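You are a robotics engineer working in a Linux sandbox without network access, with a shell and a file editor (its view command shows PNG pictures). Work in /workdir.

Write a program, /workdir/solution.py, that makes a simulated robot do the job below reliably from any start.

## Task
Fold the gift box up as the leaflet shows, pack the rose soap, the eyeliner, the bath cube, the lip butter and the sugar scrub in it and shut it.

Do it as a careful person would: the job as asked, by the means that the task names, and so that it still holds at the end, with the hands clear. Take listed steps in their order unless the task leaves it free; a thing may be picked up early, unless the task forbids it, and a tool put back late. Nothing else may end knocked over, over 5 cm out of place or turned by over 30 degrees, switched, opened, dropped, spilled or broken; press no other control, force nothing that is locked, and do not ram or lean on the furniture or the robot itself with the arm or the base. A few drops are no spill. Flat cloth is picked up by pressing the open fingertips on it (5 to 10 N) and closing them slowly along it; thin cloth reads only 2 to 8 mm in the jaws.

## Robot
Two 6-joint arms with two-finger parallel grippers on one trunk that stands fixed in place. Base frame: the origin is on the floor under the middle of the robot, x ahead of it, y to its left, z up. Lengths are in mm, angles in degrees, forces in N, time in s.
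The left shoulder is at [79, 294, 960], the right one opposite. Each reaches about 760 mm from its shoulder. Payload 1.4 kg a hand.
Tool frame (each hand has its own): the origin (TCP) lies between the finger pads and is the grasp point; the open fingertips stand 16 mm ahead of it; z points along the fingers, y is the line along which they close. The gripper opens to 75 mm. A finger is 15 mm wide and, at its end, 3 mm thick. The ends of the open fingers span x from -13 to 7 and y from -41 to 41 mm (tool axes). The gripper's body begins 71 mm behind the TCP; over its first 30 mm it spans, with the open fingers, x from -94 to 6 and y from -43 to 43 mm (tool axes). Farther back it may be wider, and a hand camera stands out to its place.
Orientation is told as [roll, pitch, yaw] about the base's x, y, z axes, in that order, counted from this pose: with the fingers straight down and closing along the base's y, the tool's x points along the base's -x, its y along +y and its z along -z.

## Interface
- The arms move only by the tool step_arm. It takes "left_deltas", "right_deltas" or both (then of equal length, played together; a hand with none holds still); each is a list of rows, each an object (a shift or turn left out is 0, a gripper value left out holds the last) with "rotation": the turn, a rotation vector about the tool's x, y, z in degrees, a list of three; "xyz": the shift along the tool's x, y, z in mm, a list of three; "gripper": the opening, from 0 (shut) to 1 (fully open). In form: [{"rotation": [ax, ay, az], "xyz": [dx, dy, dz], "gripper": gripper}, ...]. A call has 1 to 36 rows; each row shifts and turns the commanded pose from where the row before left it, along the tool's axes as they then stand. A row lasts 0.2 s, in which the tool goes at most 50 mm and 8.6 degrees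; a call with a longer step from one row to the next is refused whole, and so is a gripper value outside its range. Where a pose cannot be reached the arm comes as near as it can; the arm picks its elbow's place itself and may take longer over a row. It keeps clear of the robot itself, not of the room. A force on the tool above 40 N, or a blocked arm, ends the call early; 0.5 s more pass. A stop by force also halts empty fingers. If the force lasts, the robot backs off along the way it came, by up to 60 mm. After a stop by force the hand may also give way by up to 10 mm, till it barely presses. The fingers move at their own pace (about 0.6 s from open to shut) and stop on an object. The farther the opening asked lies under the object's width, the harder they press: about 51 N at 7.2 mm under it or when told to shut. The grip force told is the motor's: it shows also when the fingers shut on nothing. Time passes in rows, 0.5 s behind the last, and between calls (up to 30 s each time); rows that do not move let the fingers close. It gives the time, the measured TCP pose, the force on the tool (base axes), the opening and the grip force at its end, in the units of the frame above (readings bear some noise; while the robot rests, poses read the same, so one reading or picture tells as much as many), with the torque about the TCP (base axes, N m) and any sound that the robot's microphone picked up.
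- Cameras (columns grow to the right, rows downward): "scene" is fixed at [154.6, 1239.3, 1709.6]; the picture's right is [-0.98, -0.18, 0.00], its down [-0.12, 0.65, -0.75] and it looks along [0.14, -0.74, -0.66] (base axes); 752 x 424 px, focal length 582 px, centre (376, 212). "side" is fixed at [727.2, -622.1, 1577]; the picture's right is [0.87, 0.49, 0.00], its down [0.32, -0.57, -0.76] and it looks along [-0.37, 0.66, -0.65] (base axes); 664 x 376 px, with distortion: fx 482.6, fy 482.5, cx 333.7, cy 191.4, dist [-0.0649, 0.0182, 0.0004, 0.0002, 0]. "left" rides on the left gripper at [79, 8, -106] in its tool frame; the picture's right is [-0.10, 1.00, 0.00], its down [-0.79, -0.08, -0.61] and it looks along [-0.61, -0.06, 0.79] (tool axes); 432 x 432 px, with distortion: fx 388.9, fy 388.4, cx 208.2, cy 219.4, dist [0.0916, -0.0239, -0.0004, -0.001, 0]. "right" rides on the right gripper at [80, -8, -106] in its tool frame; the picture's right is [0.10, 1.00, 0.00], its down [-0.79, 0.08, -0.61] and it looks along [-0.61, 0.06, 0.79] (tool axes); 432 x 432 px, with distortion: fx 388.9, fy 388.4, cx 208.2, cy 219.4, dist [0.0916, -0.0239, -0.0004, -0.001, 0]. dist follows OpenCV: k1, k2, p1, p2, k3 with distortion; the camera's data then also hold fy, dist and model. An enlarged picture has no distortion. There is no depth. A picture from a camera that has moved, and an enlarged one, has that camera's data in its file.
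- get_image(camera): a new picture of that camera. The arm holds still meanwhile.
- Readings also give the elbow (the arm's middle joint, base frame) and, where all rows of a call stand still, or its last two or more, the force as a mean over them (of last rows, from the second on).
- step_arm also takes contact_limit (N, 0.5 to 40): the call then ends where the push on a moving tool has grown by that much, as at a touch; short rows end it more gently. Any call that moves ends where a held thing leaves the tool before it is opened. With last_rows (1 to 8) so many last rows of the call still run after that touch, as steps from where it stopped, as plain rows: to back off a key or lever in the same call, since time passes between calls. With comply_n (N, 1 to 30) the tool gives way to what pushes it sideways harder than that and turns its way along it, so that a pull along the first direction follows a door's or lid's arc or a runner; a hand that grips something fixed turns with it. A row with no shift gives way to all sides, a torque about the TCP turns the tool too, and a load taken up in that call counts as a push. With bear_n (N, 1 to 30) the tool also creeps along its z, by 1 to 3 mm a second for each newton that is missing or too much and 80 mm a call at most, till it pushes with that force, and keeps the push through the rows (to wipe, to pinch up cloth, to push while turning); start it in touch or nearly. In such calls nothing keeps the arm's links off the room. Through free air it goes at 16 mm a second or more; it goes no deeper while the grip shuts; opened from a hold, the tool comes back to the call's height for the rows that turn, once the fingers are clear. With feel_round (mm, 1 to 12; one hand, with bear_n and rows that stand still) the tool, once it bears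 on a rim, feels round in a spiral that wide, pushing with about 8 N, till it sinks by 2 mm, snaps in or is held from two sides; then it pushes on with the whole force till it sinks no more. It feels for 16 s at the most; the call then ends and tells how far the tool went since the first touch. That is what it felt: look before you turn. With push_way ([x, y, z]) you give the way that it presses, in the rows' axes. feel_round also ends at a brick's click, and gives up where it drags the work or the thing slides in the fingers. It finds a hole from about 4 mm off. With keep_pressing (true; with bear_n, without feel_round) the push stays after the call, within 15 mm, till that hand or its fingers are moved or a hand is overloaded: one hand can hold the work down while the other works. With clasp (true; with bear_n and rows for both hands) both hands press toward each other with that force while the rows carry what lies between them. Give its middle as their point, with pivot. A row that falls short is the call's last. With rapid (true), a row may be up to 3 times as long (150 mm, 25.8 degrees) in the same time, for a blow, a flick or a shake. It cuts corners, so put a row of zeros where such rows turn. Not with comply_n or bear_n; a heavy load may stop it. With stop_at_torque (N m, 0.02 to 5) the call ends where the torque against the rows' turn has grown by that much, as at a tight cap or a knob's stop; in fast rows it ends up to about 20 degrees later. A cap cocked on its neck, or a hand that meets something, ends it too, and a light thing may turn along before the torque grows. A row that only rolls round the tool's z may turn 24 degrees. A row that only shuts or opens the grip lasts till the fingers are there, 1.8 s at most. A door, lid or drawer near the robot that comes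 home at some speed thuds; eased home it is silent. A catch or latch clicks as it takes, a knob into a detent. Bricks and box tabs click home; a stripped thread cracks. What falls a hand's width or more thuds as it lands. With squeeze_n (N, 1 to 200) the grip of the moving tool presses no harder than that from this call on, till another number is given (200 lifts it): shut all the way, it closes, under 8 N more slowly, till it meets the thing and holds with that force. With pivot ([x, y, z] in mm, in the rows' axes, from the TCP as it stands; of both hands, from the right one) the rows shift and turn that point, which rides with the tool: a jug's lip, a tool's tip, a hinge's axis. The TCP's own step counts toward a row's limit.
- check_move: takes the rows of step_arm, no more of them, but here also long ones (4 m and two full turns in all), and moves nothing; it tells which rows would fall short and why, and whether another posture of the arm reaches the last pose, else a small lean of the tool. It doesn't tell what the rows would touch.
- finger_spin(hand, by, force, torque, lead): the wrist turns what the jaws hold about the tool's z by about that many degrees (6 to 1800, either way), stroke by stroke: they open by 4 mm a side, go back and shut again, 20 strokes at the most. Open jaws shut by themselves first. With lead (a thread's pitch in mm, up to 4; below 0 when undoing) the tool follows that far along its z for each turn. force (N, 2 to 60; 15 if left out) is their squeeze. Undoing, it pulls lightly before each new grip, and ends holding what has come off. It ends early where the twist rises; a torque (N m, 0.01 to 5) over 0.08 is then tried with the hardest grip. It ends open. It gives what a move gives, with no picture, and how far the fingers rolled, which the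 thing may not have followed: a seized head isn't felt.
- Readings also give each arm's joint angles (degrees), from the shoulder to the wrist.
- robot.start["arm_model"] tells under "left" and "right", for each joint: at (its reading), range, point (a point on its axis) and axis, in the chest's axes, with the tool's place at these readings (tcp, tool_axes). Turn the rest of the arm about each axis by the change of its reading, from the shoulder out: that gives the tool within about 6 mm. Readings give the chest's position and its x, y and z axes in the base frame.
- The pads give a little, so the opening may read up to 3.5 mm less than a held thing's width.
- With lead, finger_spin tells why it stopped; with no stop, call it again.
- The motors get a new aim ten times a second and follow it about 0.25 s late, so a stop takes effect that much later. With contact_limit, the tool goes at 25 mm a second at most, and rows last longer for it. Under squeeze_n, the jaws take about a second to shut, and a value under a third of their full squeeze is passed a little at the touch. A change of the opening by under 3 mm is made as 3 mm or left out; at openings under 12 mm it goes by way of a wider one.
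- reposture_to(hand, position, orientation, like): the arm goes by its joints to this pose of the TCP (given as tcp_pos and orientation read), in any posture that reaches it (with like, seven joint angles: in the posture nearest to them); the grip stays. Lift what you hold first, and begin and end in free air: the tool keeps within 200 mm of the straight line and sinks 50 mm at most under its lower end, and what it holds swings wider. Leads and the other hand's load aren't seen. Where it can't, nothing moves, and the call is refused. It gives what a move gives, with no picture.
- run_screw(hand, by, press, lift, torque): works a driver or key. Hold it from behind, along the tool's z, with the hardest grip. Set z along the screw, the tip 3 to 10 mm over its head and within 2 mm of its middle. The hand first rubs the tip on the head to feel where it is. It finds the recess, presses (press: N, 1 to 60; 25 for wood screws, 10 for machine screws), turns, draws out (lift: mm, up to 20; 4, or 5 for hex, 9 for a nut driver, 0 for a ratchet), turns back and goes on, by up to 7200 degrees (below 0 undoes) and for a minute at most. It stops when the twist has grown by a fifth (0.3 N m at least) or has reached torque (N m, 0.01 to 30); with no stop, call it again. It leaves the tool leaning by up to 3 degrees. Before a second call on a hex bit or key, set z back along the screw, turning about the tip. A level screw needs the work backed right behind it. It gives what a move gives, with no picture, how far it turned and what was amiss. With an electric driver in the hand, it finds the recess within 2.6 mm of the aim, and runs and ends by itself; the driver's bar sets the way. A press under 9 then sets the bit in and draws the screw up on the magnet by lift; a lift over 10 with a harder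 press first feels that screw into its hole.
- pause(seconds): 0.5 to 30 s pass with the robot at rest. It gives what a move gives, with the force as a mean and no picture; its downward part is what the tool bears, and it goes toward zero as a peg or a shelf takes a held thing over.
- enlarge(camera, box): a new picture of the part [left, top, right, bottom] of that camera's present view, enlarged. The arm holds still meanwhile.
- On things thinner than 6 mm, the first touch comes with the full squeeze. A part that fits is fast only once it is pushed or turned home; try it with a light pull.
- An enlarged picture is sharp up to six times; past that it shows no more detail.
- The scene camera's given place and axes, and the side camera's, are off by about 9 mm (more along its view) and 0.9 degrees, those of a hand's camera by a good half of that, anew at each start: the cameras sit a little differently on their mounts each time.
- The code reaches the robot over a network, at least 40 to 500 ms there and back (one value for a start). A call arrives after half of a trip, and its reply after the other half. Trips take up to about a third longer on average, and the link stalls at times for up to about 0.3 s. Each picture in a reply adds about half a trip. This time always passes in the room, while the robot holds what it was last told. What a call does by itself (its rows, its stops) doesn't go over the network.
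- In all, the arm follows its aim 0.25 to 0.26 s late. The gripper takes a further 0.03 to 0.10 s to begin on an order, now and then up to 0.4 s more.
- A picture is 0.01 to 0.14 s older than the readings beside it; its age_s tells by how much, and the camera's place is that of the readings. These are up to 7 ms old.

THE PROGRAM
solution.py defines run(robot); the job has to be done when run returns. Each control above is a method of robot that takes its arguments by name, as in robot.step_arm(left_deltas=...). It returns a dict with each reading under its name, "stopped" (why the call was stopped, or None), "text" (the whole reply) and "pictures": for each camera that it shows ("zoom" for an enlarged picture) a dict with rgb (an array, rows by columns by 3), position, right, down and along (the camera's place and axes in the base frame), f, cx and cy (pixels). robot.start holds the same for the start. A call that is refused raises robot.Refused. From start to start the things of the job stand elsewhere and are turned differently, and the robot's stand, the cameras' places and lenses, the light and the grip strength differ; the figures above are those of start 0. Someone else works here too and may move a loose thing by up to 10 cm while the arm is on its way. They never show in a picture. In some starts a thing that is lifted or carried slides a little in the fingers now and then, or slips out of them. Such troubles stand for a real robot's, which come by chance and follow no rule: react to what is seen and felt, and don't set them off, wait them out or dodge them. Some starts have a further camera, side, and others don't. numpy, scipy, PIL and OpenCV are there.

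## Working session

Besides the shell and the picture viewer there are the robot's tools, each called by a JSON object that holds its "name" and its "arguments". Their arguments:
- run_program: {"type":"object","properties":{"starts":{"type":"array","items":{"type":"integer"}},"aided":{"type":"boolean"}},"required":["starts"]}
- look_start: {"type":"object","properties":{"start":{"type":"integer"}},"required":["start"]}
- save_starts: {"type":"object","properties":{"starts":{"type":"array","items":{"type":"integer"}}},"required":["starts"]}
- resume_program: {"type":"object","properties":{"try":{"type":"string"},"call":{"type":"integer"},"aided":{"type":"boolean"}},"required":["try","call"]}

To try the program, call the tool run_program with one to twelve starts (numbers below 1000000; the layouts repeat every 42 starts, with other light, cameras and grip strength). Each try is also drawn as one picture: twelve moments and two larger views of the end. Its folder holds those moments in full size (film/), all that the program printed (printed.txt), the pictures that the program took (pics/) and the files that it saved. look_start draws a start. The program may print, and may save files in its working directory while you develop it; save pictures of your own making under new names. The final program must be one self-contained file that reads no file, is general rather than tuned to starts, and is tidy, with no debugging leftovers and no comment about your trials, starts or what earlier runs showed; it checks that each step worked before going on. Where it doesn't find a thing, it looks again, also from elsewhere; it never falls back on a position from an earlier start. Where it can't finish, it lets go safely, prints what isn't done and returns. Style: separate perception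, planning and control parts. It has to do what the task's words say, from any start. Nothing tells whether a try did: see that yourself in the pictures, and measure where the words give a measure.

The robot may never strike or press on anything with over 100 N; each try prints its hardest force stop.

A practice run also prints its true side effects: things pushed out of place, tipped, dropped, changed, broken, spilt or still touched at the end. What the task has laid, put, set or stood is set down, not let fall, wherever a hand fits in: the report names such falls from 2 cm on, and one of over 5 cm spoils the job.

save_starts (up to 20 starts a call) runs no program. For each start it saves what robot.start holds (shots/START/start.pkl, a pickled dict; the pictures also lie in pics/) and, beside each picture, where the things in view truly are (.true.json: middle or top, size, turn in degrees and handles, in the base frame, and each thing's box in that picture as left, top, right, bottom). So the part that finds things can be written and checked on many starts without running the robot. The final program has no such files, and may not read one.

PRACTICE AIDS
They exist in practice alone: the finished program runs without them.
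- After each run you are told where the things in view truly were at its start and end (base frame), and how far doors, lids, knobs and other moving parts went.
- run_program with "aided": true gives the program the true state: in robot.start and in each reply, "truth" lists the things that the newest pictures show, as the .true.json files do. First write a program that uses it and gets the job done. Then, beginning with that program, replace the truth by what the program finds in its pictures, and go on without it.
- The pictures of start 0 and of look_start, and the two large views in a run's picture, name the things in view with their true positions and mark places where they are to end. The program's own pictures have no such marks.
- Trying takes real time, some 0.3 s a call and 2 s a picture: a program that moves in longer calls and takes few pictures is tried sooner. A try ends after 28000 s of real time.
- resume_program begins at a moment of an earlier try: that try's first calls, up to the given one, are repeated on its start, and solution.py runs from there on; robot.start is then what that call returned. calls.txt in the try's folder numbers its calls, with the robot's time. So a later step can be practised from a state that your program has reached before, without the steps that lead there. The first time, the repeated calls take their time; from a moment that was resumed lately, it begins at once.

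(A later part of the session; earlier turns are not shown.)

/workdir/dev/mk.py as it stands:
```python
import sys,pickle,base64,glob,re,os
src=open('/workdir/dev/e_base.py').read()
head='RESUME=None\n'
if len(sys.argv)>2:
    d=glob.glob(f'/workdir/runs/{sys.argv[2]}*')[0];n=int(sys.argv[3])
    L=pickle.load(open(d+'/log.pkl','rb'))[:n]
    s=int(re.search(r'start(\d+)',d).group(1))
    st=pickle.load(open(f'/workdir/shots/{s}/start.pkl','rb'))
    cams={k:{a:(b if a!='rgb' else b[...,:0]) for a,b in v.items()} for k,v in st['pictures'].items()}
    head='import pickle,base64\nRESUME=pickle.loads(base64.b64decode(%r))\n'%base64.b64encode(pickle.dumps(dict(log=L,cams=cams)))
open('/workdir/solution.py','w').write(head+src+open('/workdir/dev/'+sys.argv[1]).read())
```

```bash
cd /workdir; cat src/g_paths.py src/h_folds.py src/k_hands.py src/m_job.py
```

```text
# ======================================================================================
# Planning: free space
# ======================================================================================

NO_FORCE = np.zeros(3)
JOINT_COST = np.array([1.0, 1.0, 0.9, 0.6, 0.5, 0.3])
PARKED = np.array([-65.0, -5.0, 100.0, 70.0, 90.0, 0.0])


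@dataclass(frozen=True, eq=False)
class Step:
    """A point on a hand's way: its true pose, its opening, and the force that a point of it presses with."""
    pose: Pose
    opening: float
    force: np.ndarray = field(default_factory=NO_FORCE.copy)
    contact: np.ndarray = field(default_factory=NO_FORCE.copy)

    def shifted(self, shift):
        return replace(self, pose=self.pose.shifted(shift))

    def pressing(self, force):
        return replace(self, force=force)

    def toward(self, other, share):
        return Step(self.pose.toward(other.pose, share), *[(1 - share) * getattr(self, name) + share * getattr(other, name)
                                                           for name in ("opening", "force", "contact")])

    def line(self, other, count):
        return [self.toward(other, (i + 1) / count) for i in range(count)]


@dataclass(frozen=True, eq=False)
class World:
    """What the arms have to keep clear of."""
    box: Box
    leaflet: np.ndarray
    gifts: list
    models: dict
    postures: dict
    openings: dict
    doubts: dict

    def with_arm(self, side, posture, opening):
        return replace(self, postures={**self.postures, side: posture}, openings={**self.openings, side: opening})

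    def without(self, gift):
        return replace(self, gifts=[other for other in self.gifts if other is not gift])

    def clearance(self, side, postures, opening, working=False, load=0.0):
        """The least room around an arm in each posture, beyond the margins.

        The fingers of a working hand may touch box and table; `load` is how far a held thing stands out of them.
        """
        postures = np.atleast_2d(postures)
        centres = self.models[side].spheres(postures, opening)
        radii = RADII + load * FINGERS + self.doubts[side]
        near = np.where(FINGERS, -np.inf, 2) if working else 10
        panels = np.full(centres.shape[:2], 100.0)
        low = centres[..., 2] - radii < self.box.corners()[:, 2].max() + 60
        panels[low] = self.box.distances(centres[low]).min(0)
        room = [np.minimum(panels, centres[..., 2] - TABLE_Z) - near, beyond_leaflet(centres, self.leaflet) - 20,
                np.where(UPPER_ARM, np.inf, beyond_trunk(centres) - 5)]
        room += [gift.distance(centres) - (3 if working else 10) for gift in self.gifts]
        other = self.models[OTHER[side]].spheres(self.postures[OTHER[side]], self.openings[OTHER[side]])
        room.append((spatial.distance.cdist(centres.reshape(-1, 3), other) - RADII).min(1).reshape(low.shape) - 28)
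        own = np.linalg.norm(centres[:, HAND, None] - centres[:, None, UPPER_ARM], axis=-1) - RADII[HAND, None] - RADII[UPPER_ARM]
        return np.min([(np.min(room, 0) - radii).min(1), own.min((1, 2)) - 15, 2 * (joint_room(postures) - 3)], 0)

    def room(self, side, steps, working=True):
        """The least room on a hand's way; negative if it can't be gone."""
        model, openings = self.models[side], [step.opening for step in steps]
        postures = np.array([model.posture(step.pose) for step in steps])
        if joint_room(postures).min() < 3:
            return 2 * (joint_room(postures).min() - 3)
        aims = postures + [model.give(posture, step.force, step.contact) for posture, step in zip(postures, steps)]
        trunk = beyond_trunk(arm_spheres(side, aims, openings)[:, ~UPPER_ARM]) - RADII[~UPPER_ARM]
        return min(self.clearance(side, postures, openings, working).min(), trunk.min() - 3, 2 * joint_room(aims).min() - 2)

    def route(self, side, goal, opening, load=0.0):
        """Postures that lead an arm to a goal through free space, or None."""
        start, random = self.postures[side], np.random.default_rng(0)
        ends = np.array([start, goal])
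        tight = np.minimum(self.clearance(side, ends, opening, load=load) - 1, 0)

        def free_part(a, b):
            way = np.linspace(a, b, int(np.abs((b - a) * JOINT_COST).max() / 2) + 2)[1:]
            allowed = np.minimum((tight + 0.5 * np.abs((way[:, None] - ends) * JOINT_COST).max(-1)).min(1), 0)
            blocked = np.flatnonzero(self.clearance(side, way, opening, load=load) < allowed)
            return (way[max(blocked[0] - 2, 0)] if blocked[0] > 1 else None, False) if len(blocked) else (b, True)

        def extend(tree, target):
            branch = min(tree, key=lambda path: np.linalg.norm((path[-1] - target) * JOINT_COST))
            end, whole = free_part(branch[-1], target)
            if end is not None:
                tree.append(branch + [end])
            return end is not None, whole

        trees = [[start]], [[goal]]
        path = [start, goal] if free_part(start, goal)[1] else None
        for attempt in range(400):
            if path:
                break
            grown, met = trees[attempt % 2], trees[1 - attempt % 2]
            target = grown[0][0] + random.normal([0, -12, -6, 8, 0, 0], 6 + attempt / 6)
            if extend(grown, np.clip(target, JOINT_LOW + 4, JOINT_HIGH - 4))[0] and extend(met, grown[-1][-1])[1]:
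                path = trees[0][-1] + trees[1][-1][-2::-1]
        while path and (skips := [i for i in range(1, len(path) - 1) if free_part(path[i - 1], path[i + 1])[1]]):
            del path[skips[0]]
        return path and path[1:]


def lookouts(world, side, targets, count=60):
    """Free postures from which a hand's camera sees one of some points."""
    random, postures = np.random.default_rng(1), []
    for _ in range(12 * count):
        axes = turn([*random.uniform(-45, 45, 2), 0]) @ hand_axes(heading(random.uniform(0, 360)))
        sight = axes @ LENS_ALONG[side]
        eye = targets[random.integers(len(targets))] - sight * random.uniform(190, 330)
        posture = world.models[side].posture(Pose.placing(LENS[side], eye, axes))
        if sight[2] < -0.55 and joint_room(posture) > 8:
            postures.append(posture)
    postures = np.reshape(postures, (-1, 6))
    return postures[world.clearance(side, postures, JAWS) > 5][:count] if len(postures) else postures


# ======================================================================================
# Planning: folding
# ======================================================================================
# A crease keeps about two thirds of what it is bent beyond 15 degrees, so each flap is bent well past upright.

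HOLD = 20.0
SQUEEZE = 11.0
HOVER = 72.0


def rest_angle(peak):
    return max(0.65 * (peak - 15), 0.0)


@dataclass(frozen=True)
class Flap:
    """A flap that one hand can fold: the panel it hangs on, its creases, and spots on its crease and edge."""
    parent: str
    creases: tuple
    hinge: tuple
    edge: tuple
    spots: tuple
    peak: float

    def section(self, box, spot=0.0):
        """Point on the crease, outward direction, length and angle of the flap at a spot along it."""
        outward = flat(PANELS[self.creases[0]].outward)
        along = spot * np.abs(cross(outward, UP))[:2]
        hinge, edge = box.on(self.parent, *(self.hinge + along)), box.on(self.creases[-1], *(self.edge + along))
        outward, chord = box.axes @ outward, edge - hinge
        return hinge + UP * CARD / 2, outward, np.linalg.norm(chord), np.degrees(np.arctan2(chord[2], chord @ outward))


FLAPS = {"inner": Flap("front", ("top", "inner"), (0, -139.5), (0, -197.4), (0, -12, 12), 150),
         "tuck": Flap("lid", ("tuck",), (0, 302.4), (0, 347.3), (0, -20, 20), 168)}
for _name, _sign in (("right", 1), ("left", -1)):
    FLAPS[_name + " side"] = Flap("base", (_name + " side",), (81.5 * _sign, 0), (134.6 * _sign, 0), (0, -35, 35), 138)
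    FLAPS[_name + " wing"] = Flap("lid", (_name + " wing",), (76.8 * _sign, 237), (122.2 * _sign, 237), (0, -25, 25), 160)


@dataclass(frozen=True, eq=False)
class Stroke:
    """One hand folds a flap: the inner finger holds the card down, the outer one carries the flap's edge up and over.

    The hand tilts about the inner fingertip, which stands `inside` the crease, while the jaws close.
    """
    side: str
    hinge: np.ndarray
    outward: np.ndarray
    length: float
    angle: float
    inside: float
    most: float
    top: float
    lean: float
    flip: int

    @property
    def low(self):
        return self.angle < 7

    @property
    def first(self):
        """The tilt at the start: for a flap that lies low, the outer fingertip is down on the table."""
        return -2.3 if self.low else 0.0

    @property
    def peak(self):
        return self.most if self.inside * sind(self.top) > 18 else min(self.most, 92 + self.top)

    def at(self, tilt, width, force=NO_FORCE):
        contact = np.array([7 * np.sign(self.lean), -self.flip * (width / 2 + 2.5), 0])
        anchor = self.hinge - self.outward * (self.inside + 2.5)
        return Step(Pose.placing(contact, anchor, hand_axes(self.outward, tilt, self.lean, self.flip)), width, force, contact)

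    @property
    def start(self):
        return self.at(self.first, JAWS)

    @property
    def hover(self):
        return self.start.shifted(UP * HOVER)

    def width(self, tilt, angle):
        """The jaws' width at which the outer finger holds the flap at an angle."""
        if angle - tilt <= 90:
            return self.inside * cosd(tilt) + self.length * cosd(angle - tilt) + 1.5 * sind(angle - tilt) - 3 * sind(tilt)
        return (self.inside * sind(angle) + 1.5) / sind(angle - tilt)

    def carried(self, tilt):
        """The flap's angle while its edge sticks to the outer pad."""
        return tilt + np.degrees(np.arcsin(min(sind(self.angle) + self.inside * sind(tilt) / self.length, 0.8)))

    def bends(self):
        """Tilt of the hand and angle of the flap along the stroke."""
        tilts = np.r_[[0, 3, 6, 10, 14] * self.low, np.linspace(18 * self.low, self.top, int(self.top / 6) + 2 - 3 * self.low)]
        way = [(tilt, max(self.carried(tilt), self.angle)) for tilt in tilts if self.carried(tilt) < self.peak]
        if way[-1][1] - way[-1][0] > 20:
            radius = 0.72 * self.length
            for angle in np.linspace(way[-1][1], self.peak, int((self.peak - way[-1][1]) / 7) + 2)[1:]:
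                tilt = np.degrees(np.arctan2(radius * sind(angle), self.inside + radius * cosd(angle)))
                way.append((min(self.top, tilt) if angle > 130 else self.top, angle))
        return way

    def steps(self):
        steps = [self.at(tilt, self.width(tilt, angle), -HOLD * UP - 4 * self.outward * (angle > 100)) for tilt, angle in self.bends()]
        return [replace(step, opening=max(step.opening - (self.inside + 12 if self.low else 6), 0)) for step in steps]

    def release(self):
        tilt = self.bends()[-1][0]
        opened = self.at(tilt, JAWS)
        return (self.steps()[-1].line(opened.pressing(-7 * UP), 4) + [opened]
                + opened.line(self.at(tilt / 2, JAWS).shifted(UP * HOVER / 2), 4) + [self.hover])

    def key_steps(self):
        return [self.hover, self.start.pressing(-HOLD * UP), self.at(self.top, JAWS),
                self.at(self.top, self.width(self.top, self.peak), -HOLD * UP)]


def effort(world, side, step):
    """How far an arm has to turn its joints to get to a step."""
    return np.abs((world.models[side].posture(step.pose) - world.postures[side]) * JOINT_COST).max()


def plan_stroke(world, flap, sides=("left",)):
    """The stroke that bends a flap farthest, or None."""
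    best, best_score = None, -np.inf
    for side, spot, lean, flip in itertools.product(sides, flap.spots, (0, 15, -15, 30), (1, -1)):
        hinge, outward, length, angle = flap.section(world.box, spot)
        inside = min(JAWS - 7 - length * cosd(angle), length + 4, 52)
        for top in range(60 if angle < 25 else 50, 20, -5):
            stroke = Stroke(side, hinge, outward, length, angle, inside, flap.peak, top, lean, flip)
            score = top - 0.4 * abs(lean) - 0.05 * abs(spot) - 0.04 * effort(world, side, stroke.hover)
            if score + 3 <= best_score:
                break
            room = world.room(side, stroke.key_steps())
            if room > 0 and score + 0.3 * min(room, 10) > best_score:
                best, best_score = stroke, score + 0.3 * min(room, 10)
    return best


# ======================================================================================
# Control: arms and cameras
# ======================================================================================

class Trouble(Exception):
    """A step could not be done."""


class Hands:
    """Drives the arms to true poses, and takes pictures."""

    def __init__(self, robot, belief):
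        self.robot, self.belief, self.reading = robot, belief, dict(robot.start)
        self.aims = {side: self.posture(side) for side in SIGN}
        self.trims = {side: np.zeros(6) for side in SIGN}
        self.jaws = {side: self.width(side) for side in SIGN}
        self.progress = 0
        self.samples = {name: self._view(name, picture) for name, picture in robot.start["pictures"].items()}

    def posture(self, side):
        return np.delete(np.array(self.reading[side + "_joint angles"], float), 2)

    def width(self, side):
        return self.reading[side + "_width"]

    def strain(self, side):
        """The torques with which the joints press on something."""
        return (self.aims[side] - self.trims[side] - self.posture(side)) / MOTOR_GIVE

    def pose(self, side):
        return self.belief.model(side).pose(self.posture(side) - GEAR_GIVE * self.strain(side))

    def step(self, side):
        return Step(self.pose(side), self.jaws[side])

    def picture(self, name, box=None):
        reply = self._call("enlarge", camera=name, box=box) if box else self._call("get_image", camera=name)
        return self._view(name, reply["pictures"]["zoom" if box else name])

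    def travel(self, side, path, opening):
        """Go through free air by way of some postures."""
        self.trims[side] = np.zeros(6)
        last = path[-1] + ((path[-2] if len(path) > 1 else self.aims[side]) - path[-1]) * 0.03
        if not self._play({side: [(posture, opening) for posture in path[:-1] + [last, path[-1]]]}):
            raise Trouble(f"the {side} arm was stopped on its way")

    def follow(self, ways, **options):
        """Take one hand or both through steps, each in a row or more; tells whether they went all the way."""
        return self._play({side: [(self._aim(side, step), step.opening) for step in steps]
                           for side, steps in ways.items()}, **options)

    def insist(self, ways, **options):
        """Like follow, but it goes on where the robot stops because the card has slid in the jaws."""
        while not self.follow(ways, **options):
            if "left the tool" not in str(self.reading["stopped"]):
                return False
            ways = {side: steps[min(self.progress, len(steps) - 1):] for side, steps in ways.items()}
        return True

    def move(self, side, step, pace=30.0, **options):
        """Go straight to a step, by `pace` mm a row."""
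        start = self.step(side)
        shift, angle = start.pose.gap(step.pose)
        return self.follow({side: start.line(step, int(max(shift / pace, angle / 7)) + 1)}, **options)

    def settle(self, side, step, tolerance=1.0):
        """Work off what the joints' friction leaves between a free hand and its goal."""
        model = self.belief.model(side)
        goal = model.posture(step.pose, exact=True)
        for _ in range(4):
            shift, angle = model.pose(self.posture(side)).gap(step.pose)
            if shift < tolerance and angle < 0.6 * tolerance:
                break
            self.trims[side] = np.clip(self.trims[side] + goal - self.posture(side), -2.5, 2.5)
            self.follow({side: [step]})

    def touch(self, side, step):
        """Come down till the hand's contact point lightly touches; tells how much higher than the step it does."""
        above = step.shifted(9 * UP)
        self.move(side, above)
        self.settle(side, above)
        depth = 0.5 + 5 / self.belief.model(side).stiffness(self.posture(side))
        way = above.line(step.shifted(-depth * UP), 4)
        for _ in range(4):
            self.follow({side: way})
            height = self.pose(side).at(step.contact)[2] - step.pose.at(step.contact)[2]
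            if self.reading[side + "_wrist_force"][2] > 4:
                break
            way = [way[-1].shifted(-2 * UP)]
        return height

    def _aim(self, side, step):
        model = self.belief.model(side)
        posture = model.posture(step.pose, exact=True)
        return posture + model.give(posture, step.force, step.contact) + self.trims[side]

    def _play(self, ways, **options):
        rows, ends = {side: [] for side in ways}, []
        aims, jaws = dict(self.aims), dict(self.jaws)
        for goals in zip(*ways.values()):
            goals = dict(zip(ways, goals))
            for count in itertools.count(1):
                parts = {side: self._rows(side, aims[side], goal[0], count) for side, goal in goals.items()}
                if all(np.linalg.norm(row["xyz"]) < 48 and np.linalg.norm(row["rotation"]) < 8.4
                       for part in parts.values() for row in part):
                    break
            for side, (aim, opening) in goals.items():
                if abs(opening - ways[side][-1][1]) < 3:
                    opening = ways[side][-1][1]
                if abs(opening - jaws[side]) >= 3 or (opening != jaws[side] and opening in (0, JAWS)):
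                    parts[side][0]["gripper"], jaws[side] = float(np.clip(opening / JAWS, 0, 1)), opening
                rows[side] += parts[side]
                aims[side] = aim
            ends.append(len(rows[side]))
        for first in range(0, ends[-1], 36):
            reply = self._call("step_arm", **{side + "_deltas": rows[side][first:first + 36] for side in rows}, **options)
            if reply["stopped"] or "out of reach" in reply["text"]:
                for side in ways:
                    self.aims[side], self.trims[side], self.jaws[side] = self.posture(side), np.zeros(6), self.width(side)
                row = re.search(r"in row (\d+)", str(reply["stopped"]))
                self.progress = np.searchsorted(ends, first + int(row[1]) if row else ends[-1])
                return False
        self.aims, self.jaws = aims, jaws
        return True

    @staticmethod
    def _rows(side, start, goal, count):
        if np.array_equal(start, goal):
            return [{"xyz": [0.0] * 3, "rotation": [0.0] * 3} for _ in range(count)]
        poses = [hand_pose(side, posture).backed(TIP_AHEAD) for posture in np.linspace(start, goal, count + 1)]
        return [{"xyz": ((b.point - a.point) @ a.axes).tolist(), "rotation": turn_vector(a.axes.T @ b.axes).tolist()}
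                for a, b in zip(poses, poses[1:])]

    def _call(self, tool, **arguments):
        reply = getattr(self.robot, tool)(**arguments)
        self.reading.update(reply)
        return reply

    def _view(self, name, picture):
        return View(name, picture, {side: self.posture(side) for side in SIGN}, {side: self.width(side) for side in SIGN})


# ======================================================================================
# Control: the job
# ======================================================================================

class Worker:
    """Keeps the picture of the table up to date, and brings the hands to where they work."""

    def __init__(self, robot):
        self.belief = Belief()
        self.hands = Hands(robot, self.belief)
        self.gifts, self.leaflet, self.calibrated = all_gifts(), None, set()

    @property
    def box(self):
        return self.belief.box

    @property
    def world(self):
        return World(self.box, self.leaflet, [gift for gift in self.gifts if gift.place is not None],
                     {side: self.belief.model(side) for side in SIGN}, {side: self.hands.posture(side) for side in SIGN},
                     dict(self.hands.jaws), {side: 0 if side in self.calibrated else 20 for side in SIGN})

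    def travel(self, side, posture, opening):
        path = self.world.route(side, posture, max(opening, self.hands.jaws[side]))
        if path is None:
            raise Trouble(f"the {side} arm finds no free way")
        self.hands.travel(side, path, opening)

    def go(self, side, step):
        self.travel(side, self.belief.model(side).posture(step.pose, exact=True), step.opening)

    def park(self, side):
        self.travel(side, PARKED, self.hands.jaws[side])

    def look(self, name, reach=0.0):
        return self.belief.update(self.hands.picture(name), reach)

    def calibrate(self, side, count=5):
        """Look at the box from the postures that tell most about the arm's errors."""
        for _ in range(count):
            postures = lookouts(self.world, side, self.box.corners())
            gains = [self.belief.promise(self.hands.samples[side].moved(posture))[0]
                     - 0.02 * np.abs((posture - self.hands.posture(side)) * JOINT_COST).max() for posture in postures]
            self.travel(side, postures[np.argmax(gains)], JAWS)
            self.look(side)
        self.calibrated.add(side)


class Folder(Worker):
    """Folds the box."""

    def stroke(self, stroke):
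        side, hands = stroke.side, self.hands
        stroke = replace(stroke, hinge=stroke.hinge + UP * hands.touch(side, stroke.start))
        pressed = stroke.start.pressing(-HOLD * UP)
        way = stroke.start.pressing(-7 * UP).line(pressed, 2) + [pressed]
        if stroke.low:
            hands.follow({side: way + [replace(pressed, opening=stroke.length - 6)]}, squeeze_n=SQUEEZE)
            stroke = replace(stroke, inside=max(hands.width(side) + 1 - stroke.length, 0))
            way = []
        else:
            way += pressed.line(stroke.steps()[0], 3)
        if hands.insist({side: way + stroke.steps() + stroke.steps()[-1:] * 2}, squeeze_n=SQUEEZE if stroke.low else 15):
            hands.insist({side: stroke.release()}, squeeze_n=200)
        else:
            hands.move(side, replace(hands.step(side), opening=JAWS), squeeze_n=200)
            hands.move(side, hands.step(side).shifted(UP * HOVER))
```

```bash
cd /workdir; cat dev2/mk.py dev2/harness.py dev2/common.py dev2/x1.py dev2/x2.py tmp/fake.py tmp/lg.sh tmp/t19.py tmp/lib.py; ls runs | tail -20
```

```text
import sys,pickle,glob
src=''.join(open(f).read() for f in sorted(glob.glob('/workdir/src/*.py')))
if len(sys.argv)>1:
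    res=None
    if len(sys.argv)>2:
        d=glob.glob(f'/workdir/runs/{sys.argv[2]}*');assert len(d)==1,d
        M=pickle.load(open(d[0]+'/dev.pkl','rb'))['marks'];n=int(sys.argv[3]);res=(n,M[n])
    src+=open('/workdir/dev2/harness.py').read()+'RESUME=%r\n'%(res,)+open('/workdir/dev2/common.py').read()+open('/workdir/dev2/'+sys.argv[1]).read()
open('/workdir/solution.py','w').write(src);compile(src,'s','exec')


# ---------------- dev harness ----------------
import pickle, time, traceback, sys
np.set_printoptions(precision=1, suppress=True, linewidth=200)
LOGF = open('log.txt', 'w'); say = print
def print(*a): say(*a, file=LOGF, flush=True)
DEV = dict(calls=0, views=[], marks={}, log=[], truth={})
def tname(n): return n.replace('gift box ','').replace(' wall','').replace('wall ','').replace('lid wing','wing').replace('lid flap','tuck')
def short(n): return ''.join(w[0] for w in n.split()) if ' ' in n else n[:3]
_call0 = Hands._call
def _call(self, tool, **a):
    r = _call0(self, tool, **a); DEV['calls'] += 1
    for t in r.get('truth') or []: DEV['truth'][tname(t['name'])] = dict(t, call=DEV['calls'])
    DEV['log'].append(dict(call=DEV['calls'], tool=tool, r={k: v for k, v in self.reading.items() if k not in ('pictures', 'arm_model')}))
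    if r.get('stopped') or 'out of reach' in r.get('text', ''): print('  STOP', DEV['calls'], str(r['stopped'])[:90], [x[:150] for x in r['text'].split('\n') if 'reach' in x])
    snd = [x for x in r.get('text', '').split('\n') if any(w in x.lower() for w in ('sound', 'click', 'thud', 'heard'))]
    if snd: print('  SOUND', DEV['calls'], snd)
    return r
Hands._call = _call
def tangles(): return {n: t['now'] for n, t in DEV['truth'].items() if 'now' in t}
def tplace():
    g = DEV['truth'].get('gift box'); return np.array([*g['centre'][:2], g['yaw']]) if g else np.zeros(3)
def tstr():
    g = DEV['truth'].get('gift box')
    if not g: return ''
    return '%d,%d,%d%s ' % (*tplace(), ' T%d' % g['tilt'] if g['tilt'] else '') + ' '.join('%s=%.0f%s' % (short(n), a, '' if DEV['truth'][n]['call'] == DEV['calls'] else '?') for n, a in sorted(tangles().items()) if abs(a) > 1.5 and (DEV['truth'][n]['call'] == DEV['calls'] or VERBOSE > 1))
def show(job, side, tag=''):
    h = job.hands; P = h.pose(side); p = job.box.local(P.point); y = P.axes[:, 1]
    print(' ', tag, '#%d t%.0f' % (DEV['calls'], h.reading['time']), side[0], p, 'tilt%.1f' % np.degrees(np.arcsin(y[2] * np.sign(y @ (P.point - job.box.centre)))), 'F', np.round(h.reading[side + '_wrist_force']).astype(int), 'w%.1f/%.0f g%.0f' % (h.width(side), h.jaws[side], h.reading[side + '_grip_force']), '|', tstr())
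VERBOSE = 1
JOB = []
_follow0 = Hands.follow
def _follow(self, ways, **k):
    r = _follow0(self, ways, **k)
    if JOB and VERBOSE > 0 and max(map(len, ways.values())) > 2:
        for side in ways: show(JOB[0], side, sys._getframe(1).f_code.co_name[:6])
    return r
Hands.follow = _follow
_view0 = Hands._view
def _view(self, name, picture):
    v = _view0(self, name, picture); v.call = DEV['calls']; v.meta = {k: x for k, x in picture.items() if k != 'rgb'}; v.jpg = cv2.imencode('.png', picture['rgb'])[1]
    return v
Hands._view = _view
_update0 = Belief.update
def _update(self, view, *a, **k):
    rec = dict(call=view.call, name=view.name, meta=view.meta, png=view.jpg, postures=view.postures, openings=view.openings, mean=self.mean.copy(), cov=self.covariance.copy(), args=(a, k), truth=copy.deepcopy(DEV['truth']))
    DEV['views'].append(rec); s = _update0(self, view, *a, **k); rec['after'] = self.mean.copy(); rec['share'] = s
    if VERBOSE > 0:
        T = tangles(); d = ' '.join('%s%+.0f' % (short(n), self.box[n] - T[n]) for n in T if n in INDEX and DEV['truth'][n]['call'] == DEV['calls'] and abs(self.box[n] - T[n]) > 4)
        print('  look #%d %s %.2f' % (view.call, view.name, s), self.box.place - tplace(), d)
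    return s
Belief.update = _update
def mark(job, tag):
    h = job.hands
    DEV['marks'][DEV['calls']] = pickle.dumps(dict(tag=tag, mean=job.belief.mean, cov=job.belief.covariance, aims=h.aims, trims=h.trims, jaws=h.jaws, truth=DEV['truth'],
        reading={k: v for k, v in h.reading.items() if k not in ('pictures', 'arm_model', 'truth')}, start=DEV['start'],
        gifts=[dict(vars(g)) for g in job.gifts], job={k: v for k, v in vars(job).items() if k not in ('belief', 'hands', 'gifts')}))
    print('MARK', tag, DEV['calls'], 't%.0f' % h.reading['time'], tstr())
class _Start:
    def __init__(s, robot, start): s.robot, s.start, s.Refused = robot, start, robot.Refused
    def __getattr__(s, k): return getattr(s.robot, k)
def begin(robot, cls):
    if RESUME is None:
        st = robot.start
        DEV['start'] = {**{k: v for k, v in st.items() if k not in ('pictures', 'arm_model', 'truth')}, 'pictures': {n: {**p, 'rgb': p['rgb'].shape} for n, p in st['pictures'].items()}}
        for t in st.get('truth') or []: DEV['truth'][tname(t['name'])] = dict(t, call=0)
        return cls(robot)
    R = pickle.loads(RESUME[1]); DEV['calls'] = RESUME[0]; DEV['start'] = R['start']; DEV['truth'] = R['truth']
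    job = cls(_Start(robot, {**R['start'], 'pictures': {n: {**p, 'rgb': np.zeros(p['rgb'], np.uint8)} for n, p in R['start']['pictures'].items()}}))
    h = job.hands; h.reading.update(R['reading']); h.reading.update(robot.start); h.aims, h.trims, h.jaws = R['aims'], R['trims'], R['jaws']
    job.belief.mean, job.belief.covariance = R['mean'], R['cov']; vars(job).update(R['job'])
    for g, d in zip(job.gifts, R['gifts']): vars(g).update(d)
    return job
def true_gifts(job):
    for g in job.gifts:
        t = DEV['truth'].get(g.name)
        if t: g.place = np.array([*t['centre'][:2], t['yaw']]) + np.r_[(job.box.place - tplace())[:2], 0]; g.level = t['foot_top_z'][0]
def true_angles(job, spread=2):
    for n, a in tangles().items():
        if n in INDEX and abs(job.box[n] - a) > 1.5 and DEV['truth'][n]['call'] == DEV['calls']: job.belief.expect_angle(n, a, spread)
def dump():
    pickle.dump({k: DEV[k] for k in ('views', 'marks', 'log')}, open('dev.pkl', 'wb'))
def wrap_run(body, cls):
    def run(robot):
        try: JOB.append(begin(robot, cls)); body(JOB[0])
        except Exception: print(traceback.format_exc()); say(traceback.format_exc()[-300:])
        finally: dump()
    return run
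def setup(job):
    v = job.hands.samples['scene']; job.belief.find_blank(v); job.belief.update(v)
    job.leaflet = find_leaflet(v, job.belief.camera(v))[0]; true_gifts(job)
    job.calibrate('left'); true_gifts(job); mark(job, 'calibrated')
def fold(job, name, goal, tries=5):
    flap = FLAPS[name]; h = job.hands; fails = 0
    for i in range(tries):
        if flap.section(job.box)[3] >= goal or fails > 1: break
        st = plan_stroke(job.world, flap)
        if st is None: print('NO PLAN', name); break
        job.go(st.side, st.hover); job.look(st.side)
        st = plan_stroke(job.world, flap) or st
        print('stroke', name, 'ang %.0f in %.0f top %d lean %d flip %d' % (st.angle, st.inside, st.top, st.lean, st.flip), 'to %.0f' % st.bends()[-1][1], 'w0 %.1f' % st.width(*st.bends()[0]), 'w1 %.1f' % st.width(*st.bends()[-1]))
        job.stroke(st)
        job.belief.expect_place(job.box.place, 8, 3); true_angles(job); job.look(st.side)
        fails += flap.section(job.box)[3] < st.angle + 4
    mark(job, name)
def setup(job):
    v = job.hands.samples['scene']; job.belief.find_blank(v); job.belief.update(v)
    job.leaflet = find_leaflet(v, job.belief.camera(v))[0]; true_gifts(job)
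    job.calibrate('left'); true_gifts(job); mark(job, 'calibrated')
def fold(job, name, goal, tries=5):
    flap = FLAPS[name]; h = job.hands; fails = 0
    for i in range(tries):
        if flap.section(job.box)[3] >= goal or fails > 1: break
        st = plan_stroke(job.world, flap)
        if st is None: print('NO PLAN', name); break
        job.go(st.side, st.hover); job.look(st.side)
        st = plan_stroke(job.world, flap) or st
        print('stroke', name, 'ang %.0f in %.0f top %d lean %d flip %d' % (st.angle, st.inside, st.top, st.lean, st.flip), 'to %.0f' % st.bends()[-1][1], 'w0 %.1f' % st.width(*st.bends()[0]), 'w1 %.1f' % st.width(*st.bends()[-1]))
        job.stroke(st)
        job.belief.expect_place(job.box.place, 8, 3); true_angles(job); job.look(st.side)
        fails += flap.section(job.box)[3] < st.angle + 4
    mark(job, name)
def body(job):
    if RESUME is None: setup(job)
    for name, goal in (('left side', 76), ('right side', 76), ('right wing', 85), ('tuck', 90)): fold(job, name, goal)
run = wrap_run(body, Folder)

def body(job):
    if RESUME is None: setup(job)
    for name in ('left side', 'right side', 'inner', 'left wing', 'right wing', 'tuck'): fold(job, name, 15, 2)
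run = wrap_run(body, Folder)
# dry run with a perfect fake robot (no pictures of use)
import sys,runpy,pickle,numpy as np,os,json,glob
os.chdir('/workdir/tmp')
G=runpy.run_path('/workdir/solution.py');G=G['Hands'].__init__.__globals__
s=int(sys.argv[1]);st=pickle.load(open(f'/workdir/shots/{s}/start.pkl','rb'))
T={}
for f in glob.glob(f'/workdir/shots/{s}/pics/*.true.json'):
    for t in json.load(open(f))['things']: T[t['name']]=t
st['truth']=list(T.values())
class R:
    Refused=RuntimeError
    def __init__(s):
        s.start=st;s.r={k:v for k,v in st.items() if k not in('pictures','truth')};s.r['stopped']=None;s.r['text']=''
        if G.get('RESUME'): s.r.update(pickle.loads(G['RESUME'][1])['reading']);s.start=dict(s.r)
        s.p={h:G['hand_pose'](h,np.delete(np.array(s.r[h+'_joint angles']),2)).backed(16) for h in('left','right')}
    def step_arm(s,**k):
        for h in s.p:
            rows=k.get(h+'_deltas',[]);assert len(rows)<=36
            for r in rows:
                p=s.p[h];s.p[h]=G['Pose'](p.at(np.array(r['xyz'])),p.axes@G['turn'](r['rotation']))
                if 'gripper' in r: s.r[h+'_width']=75*r['gripper']
                q=G['solve_joints'](h,s.p[h].backed(-16));s.r[h+'_joint angles']=list(np.insert(q,2,0))
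                if G['joint_room'](q)<0: print('LIMIT',q)
        s.r['time']+=.2*max(len(k.get(h+'_deltas',[])) for h in s.p)+.7;return dict(s.r)
    def get_image(s,camera): return dict(s.r,pictures={camera:st['pictures'][camera]})
    def enlarge(s,camera,box): return dict(s.r,pictures={'zoom':st['pictures'][camera]})
    def pause(s,seconds): return dict(s.r)
G['Worker'].look=lambda *a,**k:0.9
G['run'](R())
#!/bin/bash
# tmp/lg.sh runprefix [grep -v pattern]
for d in /workdir/runs/$1*; do echo "== $(basename $d)"; grep -v -E "${2:-move #|look #}" $d/log.txt | sed -E 's/ \| [0-9]*,[0-9]*,[-0-9]*/|/; s/ +/ /g' | cut -c1-125; done
exec(open('/workdir/tmp/t11.py').read().split('if __name__')[0])
import os
if not os.path.exists('/workdir/tmp/layouts.pkl'):
    Ls={}
    for s in range(42):
        st=start(s);B=Belief();v=mkview('scene',st['pictures']['scene'],st);B.find_blank(v);B.update(v);T=truth(s);g=T['gift box']
        lf=find_leaflet(v,B.camera(v))[0];lf[:2]+=np.array(g['centre'][:2])-B.box.place[:2]
        Ls[s]=dict(box=[*g['centre'][:2],g['yaw']],leaflet=lf,gifts={x.name:[*T[x.name]['centre'][:2],T[x.name]['yaw']] for x in all_gifts()})
    pickle.dump(Ls,open('/workdir/tmp/layouts.pkl','wb'))
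Ls=pickle.load(open('/workdir/tmp/layouts.pkl','rb'))
def mkworld(s,**k):
    L=Ls[s];G=all_gifts()
    for g in G: g.place=np.array(L['gifts'][g.name],float)
    return World(Box.blank(*L['box']).bent(k),L['leaflet'],G,{h:ArmModel(h,np.zeros(17)) for h in SIGN},{h:PARKED for h in SIGN},{h:75. for h in SIGN},{h:0 for h in SIGN})
if __name__=='__main__':
  for s in range(42):
    w=mkworld(s);out=[];t=time.time()
    for n in ('left side','right side','inner','left wing','right wing','tuck'):
        f=FLAPS[n];r=[]
        for a in (0,72):
            ww=replace(w,box=w.box.bent({c:a/len(f.creases) for c in f.creases}));p=plan_stroke(ww,f)
            r.append('%d/%d'%(p.top,p.lean) if p else '--')
        w=ww;out.append('%-12s'%' '.join(r))
    print(s,np.array(Ls[s]['box']),*out,'%.1f'%(time.time()-t))
import glob,pickle,sys
for f in sorted(glob.glob('/workdir/src/[a-y]_*.py')): exec(compile(open(f).read(),f,'exec'))
from PIL import Image
np.set_printoptions(precision=1,suppress=True,linewidth=200)
def start(s): return pickle.load(open(f'/workdir/shots/{s}/start.pkl','rb'))
def truth(s):
    import json
    T={}
    for f in glob.glob(f'/workdir/shots/{s}/pics/*.true.json'):
        for t in json.load(open(f))['things']: T[t['name']]=t
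    return T
def montage(ims,cols,out='/workdir/tmp/m.png'):
    h=max(i.shape[0] for i in ims);w=max(i.shape[1] for i in ims);M=np.zeros((h*((len(ims)+cols-1)//cols),w*cols,3),np.uint8)
    for k,i in enumerate(ims): M[k//cols*h:k//cols*h+i.shape[0],k%cols*w:k%cols*w+i.shape[1]]=i
    Image.fromarray(M).save(out)
013_start38
014_start38
015_start38
016_start9
017_start18
018_start18
019_start18
020_start9
021_start18
022_start18
022_start28
022_start9
023_start15
023_start18
023_start35
024_start15
024_start18
025_start15
025_start18
025_start25
```

```bash
cd /workdir; sed -i 's/        return self.angle < 7$/        return bool(self.angle < 7)/' src/h_folds.py; python3 dev2/mk.py x2.py && python3 tmp/fake.py 18; tail -20 tmp/log.txt
```

```text
stroke right wing ang -0 in 23 top 60 lean -15 flip 1 to 160 w0 68.0 w1 9.4
  move #88 t153 l [ 91.6 218.8  12.3] tilt-2.3 F [ 0  0 -1] w75.0/75 g0 | 385,137,7 
  touch #89 t154 l [ 91.6 218.8  -1.3] tilt-2.3 F [ 0  0 -1] w75.0/75 g0 | 385,137,7 
  stroke #93 t159 l [ 92.6 190.6 -31.4] tilt-1.8 F [ 0  0 -1] w39.4/39 g0 | 385,137,7 
  insist #94 t162 l [ 52.3 207.  -38.7] tilt46.8 F [ 0  0 -1] w30.8/31 g0 | 385,137,7 
  insist #95 t166 l [114.2 218.8  64.7] tilt-2.3 F [ 0  0 -1] w75.0/75 g0 | 385,137,7 
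MARK right wing 95 t166 385,137,7 
stroke tuck ang 0 in 23 top 60 lean 0 flip 1 to 168 w0 68.0 w1 6.6
  move #97 t170 l [ -0.1 316.7  10.6] tilt-2.3 F [ 0  0 -1] w75.0/75 g0 | 385,137,7 
  touch #98 t172 l [ -0.1 316.7  -1.5] tilt-2.3 F [ 0  0 -1] w75.0/75 g0 | 385,137,7 
  stroke #102 t176 l [  1.8 330.3 -17.1] tilt1.8 F [ 0  0 -1] w38.9/39 g0 | 385,137,7 
  insist #103 t180 l [ -3.  272.8 -38.5] tilt42.9 F [ 0  0 -1] w30.3/30 g0 | 385,137,7 
  insist #104 t183 l [ -0.1 339.8  64.4] tilt-2.3 F [ 0  0 -1] w75.0/75 g0 | 385,137,7 
stroke tuck ang 0 in 23 top 60 lean 0 flip 1 to 168 w0 68.0 w1 6.6
  move #106 t185 l [ -0.1 316.7  10.6] tilt-2.3 F [ 0  0 -1] w75.0/75 g0 | 385,137,7 
  touch #107 t187 l [ -0.1 316.7  -1.5] tilt-2.3 F [ 0  0 -1] w75.0/75 g0 | 385,137,7 
  stroke #111 t191 l [  1.8 330.3 -17.1] tilt1.8 F [ 0  0 -1] w38.9/39 g0 | 385,137,7 
  insist #112 t195 l [ -3.  272.8 -38.5] tilt42.9 F [ 0  0 -1] w30.3/30 g0 | 385,137,7 
  insist #113 t198 l [ -0.1 339.8  64.4] tilt-2.3 F [ 0  0 -1] w75.0/75 g0 | 385,137,7 
MARK tuck 113 t198 385,137,7 
```

View /workdir/start0/pics/000_scene.png

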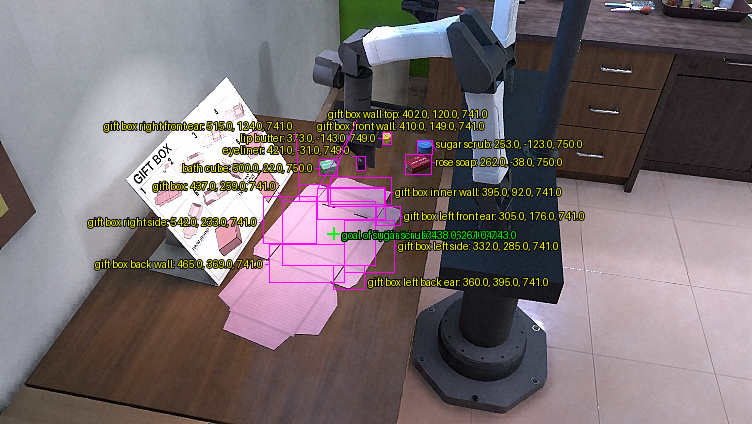

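{"name": "run_program", "arguments": {"starts": [18,15,25], "aided": true}}

```text
start 18: the program ran to its end; ended at 210 s after 106 calls; force stops 0; side effects: none; picture: runs/026_start18/film.png
truly, at the start (base frame, mm): gift box middle [385.0, 137.0, 741.0], turned 7.0 degrees; rose soap middle [220.0, -183.0, 750.0], turned 49.0 degrees; gift box inside top [385.0, 138.0, 743.0], turned 7.0 degrees; eyeliner middle [393.0, -234.0, 749.0], turned 74.0 degrees; bath cube middle [443.0, -151.0, 750.0], turned 73.0 degrees; lip butter middle [270.0, -301.0, 749.0], turned -22.0 degrees; sugar scrub middle [377.0, -125.0, 750.0], turned -86.0 degrees; gift box left front ear middle [292.0, 11.0, 741.0], turned to -0.0 degrees (shut 90.0, open 0.0); gift box left side middle [278.0, 123.0, 741.0], turned to -0.0 degrees (shut 90.0, open 0.0); gift box front wall middle [399.0, 24.0, 741.0], turned to -0.0 degrees (shut 90.0, open 0.0); gift box wall top middle [403.0, -5.0, 741.0], turned to -0.0 degrees (shut 90.0, open 0.0); gift box inner wall middle [407.0, -35.0, 741.0], turned to -0.0 degrees (shut 90.0, open 0.0); gift box left back ear middle [264.0, 235.0, 741.0], turned to 0.0 degrees (shut 90.0, open 0.0); gift box right front ear middle [506.0, 39.0, 741.0], turned to -0.0 degrees (shut 90.0, open 0.0); gift box back wall middle [371.0, 249.0, 741.0], turned to -0.0 degrees (shut 90.0, open 0.0); gift box right side middle [492.0, 150.0, 741.0], turned to -0.0 degrees (shut 90.0, open 0.0)
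truly, at the end (base frame, mm): gift box middle [383.0, 155.0, 742.0], turned 9.0 degrees; rose soap middle [220.0, -183.0, 750.0], turned 49.0 degrees; gift box inside top [383.0, 157.0, 743.0], turned 9.0 degrees; eyeliner middle [393.0, -234.0, 749.0], turned 74.0 degrees; bath cube middle [443.0, -151.0, 750.0], turned 73.0 degrees; lip butter middle [270.0, -301.0, 749.0], turned -22.0 degrees; sugar scrub middle [377.0, -125.0, 750.0], turned -86.0 degrees; gift box lid flap middle [333.0, 466.0, 760.0], turned to 54.9 degrees (shut 90.0, open 0.0); gift box lid middle [348.0, 374.0, 741.0], turned to 0.0 degrees (shut 90.0, open 0.0); gift box left lid wing middle [251.0, 361.0, 744.0], turned to 7.9 degrees (shut 90.0, open 0.0); gift box right lid wing middle [440.0, 392.0, 754.0], turned to 36.2 degrees (shut 90.0, open 0.0); gift box back wall middle [365.0, 267.0, 741.0], turned to 0.1 degrees (shut 90.0, open 0.0); gift box left back ear middle [261.0, 249.0, 753.0], turned to 0.0 degrees (shut 90.0, open 0.0); gift box right back ear middle [471.0, 283.0, 748.0], turned to 0.1 degrees (shut 90.0, open 0.0); gift box left side middle [279.0, 138.0, 753.0], turned to 25.3 degrees (shut 90.0, open 0.0); gift box right side middle [489.0, 172.0, 748.0], turned to 14.4 degrees (shut 90.0, open 0.0)
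truly, parts that move: gift box left front ear turns from 90 (shut) to 0 (open) degrees: -0 at the start, -0 to -0 on the way, 0 at the end; gift box left side turns from 90 (shut) to 0 (open) degrees: -0 at the start, -0 to 25.5 on the way, 25.3 at the end; gift box front wall turns from 90 (shut) to 0 (open) degrees: -0 at the start, -1 to 0.1 on the way, -1 at the end; gift box wall top turns from 90 (shut) to 0 (open) degrees: -0 at the start, -0 to 8.8 on the way, 3.3 at the end; gift box inner wall turns from 90 (shut) to 0 (open) degrees: -0 at the start, -0.1 to 52.7 on the way, 23.2 at the end; gift box left back ear turns from 90 (shut) to 0 (open) degrees: 0 at the start, 0 to 0 on the way, 0 at the end; gift box right front ear turns from 90 (shut) to 0 (open) degrees: -0 at the start, -0 to -0 on the way, 0 at the end; gift box back wall turns from 90 (shut) to 0 (open) degrees: -0 at the start, -0 to 0.2 on the way, 0.1 at the end

start 15: the program ran to its end; ended at 283 s after 130 calls; force stops 0; side effects: none; picture: runs/026_start15/film.png
truly, at the start (base frame, mm): gift box middle [384.0, 291.0, 741.0], turned 13.0 degrees; rose soap middle [316.0, 18.0, 750.0], turned 108.0 degrees; gift box inside top [384.0, 293.0, 743.0], turned 13.0 degrees; eyeliner middle [429.0, 28.0, 749.0], turned 93.0 degrees; bath cube middle [584.0, -106.0, 750.0], turned -43.0 degrees; lip butter middle [569.0, 66.0, 749.0], turned 31.0 degrees; sugar scrub middle [632.0, -24.0, 750.0], turned -46.0 degrees; gift box left front ear middle [304.0, 157.0, 741.0], turned to -0.0 degrees (shut 90.0, open 0.0); gift box left side middle [278.0, 267.0, 741.0], turned to -0.0 degrees (shut 90.0, open 0.0); gift box front wall middle [409.0,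 181.0, 741.0], turned to -0.0 degrees (shut 90.0, open 0.0); gift box wall top middle [416.0, 152.0, 741.0], turned to -0.0 degrees (shut 90.0, open 0.0); gift box inner wall middle [423.0, 123.0, 741.0], turned to -0.0 degrees (shut 90.0, open 0.0); gift box right front ear middle [514.0, 206.0, 741.0], turned to -0.0 degrees (shut 90.0, open 0.0); gift box left back ear middle [253.0, 377.0, 741.0], turned to 0.0 degrees (shut 90.0, open 0.0); gift box right side middle [489.0, 316.0, 741.0], turned to -0.0 degrees (shut 90.0, open 0.0); gift box back wall middle [359.0, 402.0, 741.0], turned to -0.0 degrees (shut 90.0, open 0.0)
truly, at the end (base frame, mm): gift box middle [370.0, 290.0, 742.0], turned 11.0 degrees; rose soap middle [316.0, 18.0, 750.0], turned 108.0 degrees; gift box inside top [369.0, 291.0, 743.0], turned 11.0 degrees; eyeliner middle [429.0, 28.0, 749.0], turned 93.0 degrees; bath cube middle [584.0, -106.0, 750.0], turned -43.0 degrees; lip butter middle [569.0, 66.0, 749.0], turned 31.0 degrees; sugar scrub middle [632.0, -24.0, 750.0], turned -46.0 degrees; gift box lid flap middle [308.0, 603.0, 756.0], turned to 42.1 degrees (shut 90.0, open 0.0); gift box lid middle [327.0, 507.0, 741.0], turned to 0.0 degrees (shut 90.0, open 0.0); gift box right lid wing middle [422.0, 529.0, 742.0], turned to 0.1 degrees (shut 90.0, open 0.0); gift box left lid wing middle [230.0, 492.0, 742.0], turned to 0.1 degrees (shut 90.0, open 0.0); gift box back wall middle [348.0, 401.0, 741.0], turned to 0.0 degrees (shut 90.0, open 0.0); gift box right back ear middle [453.0, 421.0, 749.0], turned to 0.0 degrees (shut 90.0, open 0.0); gift box left back ear middle [243.0, 380.0, 749.0], turned to -0.0 degrees (shut 90.0, open 0.0); gift box inner wall middle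 [402.0, 123.0, 752.0], turned to 20.2 degrees (shut 90.0, open 0.0); gift box left front ear middle [286.0, 159.0, 749.0], turned to -0.0 degrees (shut 90.0, open 0.0)
truly, parts that move: gift box left front ear turns from 90 (shut) to 0 (open) degrees: -0 at the start, -0 to -0 on the way, -0 at the end; gift box left side turns from 90 (shut) to 0 (open) degrees: -0 at the start, -0 to 15.9 on the way, 15.8 at the end; gift box front wall turns from 90 (shut) to 0 (open) degrees: -0 at the start, -0.1 to 0.1 on the way, -0 at the end; gift box wall top turns from 90 (shut) to 0 (open) degrees: -0 at the start, -0 to 3.5 on the way, 3.5 at the end; gift box inner wall turns from 90 (shut) to 0 (open) degrees: -0 at the start, -0 to 20.3 on the way, 20.2 at the end; gift box right front ear turns from 90 (shut) to 0 (open) degrees: -0 at the start, -0 to -0 on the way, 0 at the end; gift box left back ear turns from 90 (shut) to 0 (open) degrees: 0 at the start, 0 to 0 on the way, -0 at the end; gift box right side turns from 90 (shut) to 0 (open) degrees: -0 at the start, -0 to 15.8 on the way, 15.8 at the end

start 25: the program ran to its end; ended at 225 s after 116 calls; force stops 0; side effects: none; picture: runs/026_start25/film.png
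truly, at the start (base frame, mm): gift box middle [401.0, 240.0, 741.0], turned 8.0 degrees; rose soap middle [475.0, -130.0, 750.0], turned -96.0 degrees; gift box inside top [400.0, 241.0, 743.0], turned 8.0 degrees; eyeliner middle [336.0, -89.0, 749.0], turned -113.0 degrees; bath cube middle [533.0, 3.0, 750.0], turned 110.0 degrees; lip butter middle [653.0, -27.0, 749.0], turned 146.0 degrees; sugar scrub middle [591.0, -150.0, 750.0], turned 171.0 degrees; gift box left side middle [293.0, 225.0, 741.0], turned to -0.0 degrees (shut 90.0, open 0.0); gift box left front ear middle [309.0, 114.0, 741.0], turned to -0.0 degrees (shut 90.0, open 0.0); gift box front wall middle [416.0, 128.0, 741.0], turned to -0.0 degrees (shut 90.0, open 0.0); gift box wall top middle [420.0, 98.0, 741.0], turned to -0.0 degrees (shut 90.0, open 0.0); gift box inner wall middle [424.0, 69.0, 741.0], turned to -0.0 degrees (shut 90.0, open 0.0); gift box left back ear middle [278.0, 337.0, 741.0], turned to 0.0 degrees (shut 90.0, open 0.0); gift box back wall middle [385.0, 352.0, 741.0], turned to -0.0 degrees (shut 90.0, open 0.0); gift box right side middle [508.0, 255.0, 741.0], turned to -0.0 degrees (shut 90.0, open 0.0); gift box right front ear middle [523.0, 143.0, 741.0], turned to -0.0 degrees (shut 90.0, open 0.0)
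truly, at the end (base frame, mm): gift box middle [399.0, 267.0, 742.0], turned 12.0 degrees; rose soap middle [475.0, -130.0, 750.0], turned -96.0 degrees; gift box inside top [398.0, 268.0, 743.0], turned 12.0 degrees; eyeliner middle [336.0, -89.0, 749.0], turned -113.0 degrees; bath cube middle [533.0, 3.0, 750.0], turned 110.0 degrees; lip butter middle [653.0, -27.0, 749.0], turned 146.0 degrees; sugar scrub middle [591.0, -150.0, 750.0], turned 171.0 degrees; gift box lid flap middle [334.0, 577.0, 758.0], turned to 49.3 degrees (shut 90.0, open 0.0); gift box lid middle [353.0, 483.0, 741.0], turned to 0.0 degrees (shut 90.0, open 0.0); gift box left lid wing middle [257.0, 467.0, 742.0], turned to 0.7 degrees (shut 90.0, open 0.0); gift box right lid wing middle [440.0, 505.0, 758.0], turned to 53.7 degrees (shut 90.0, open 0.0); gift box back wall middle [376.0, 378.0, 742.0], turned to 0.1 degrees (shut 90.0, open 0.0); gift box left back ear middle [270.0, 355.0, 742.0], turned to 0.2 degrees (shut 90.0, open 0.0); gift box right back ear middle [480.0, 399.0, 751.0], turned to 0.0 degrees (shut 90.0, open 0.0); gift box left side middle [293.0, 245.0, 742.0], turned to 0.1 degrees (shut 90.0, open 0.0); gift box right side middle [503.0, 289.0, 751.0], turned to 21.2 degrees (shut 90.0, open 0.0)
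truly, parts that move: gift box left side turns from 90 (shut) to 0 (open) degrees: -0 at the start, -0 to 0.5 on the way, 0.1 at the end; gift box left front ear turns from 90 (shut) to 0 (open) degrees: -0 at the start, -0 to -0 on the way, 0 at the end; gift box front wall turns from 90 (shut) to 0 (open) degrees: -0 at the start, -1 to 0.1 on the way, -1 at the end; gift box wall top turns from 90 (shut) to 0 (open) degrees: -0 at the start, -0 to 6.6 on the way, 3.5 at the end; gift box inner wall turns from 90 (shut) to 0 (open) degrees: -0 at the start, -0 to 54.8 on the way, 25.5 at the end; gift box left back ear turns from 90 (shut) to 0 (open) degrees: 0 at the start, 0 to 0.2 on the way, 0.2 at the end; gift box back wall turns from 90 (shut) to 0 (open) degrees: -0 at the start, -0 to 0.2 on the way, 0.1 at the end; gift box right side turns from 90 (shut) to 0 (open) degrees: -0 at the start, -0 to 21.3 on the way, 21.2 at the end
```

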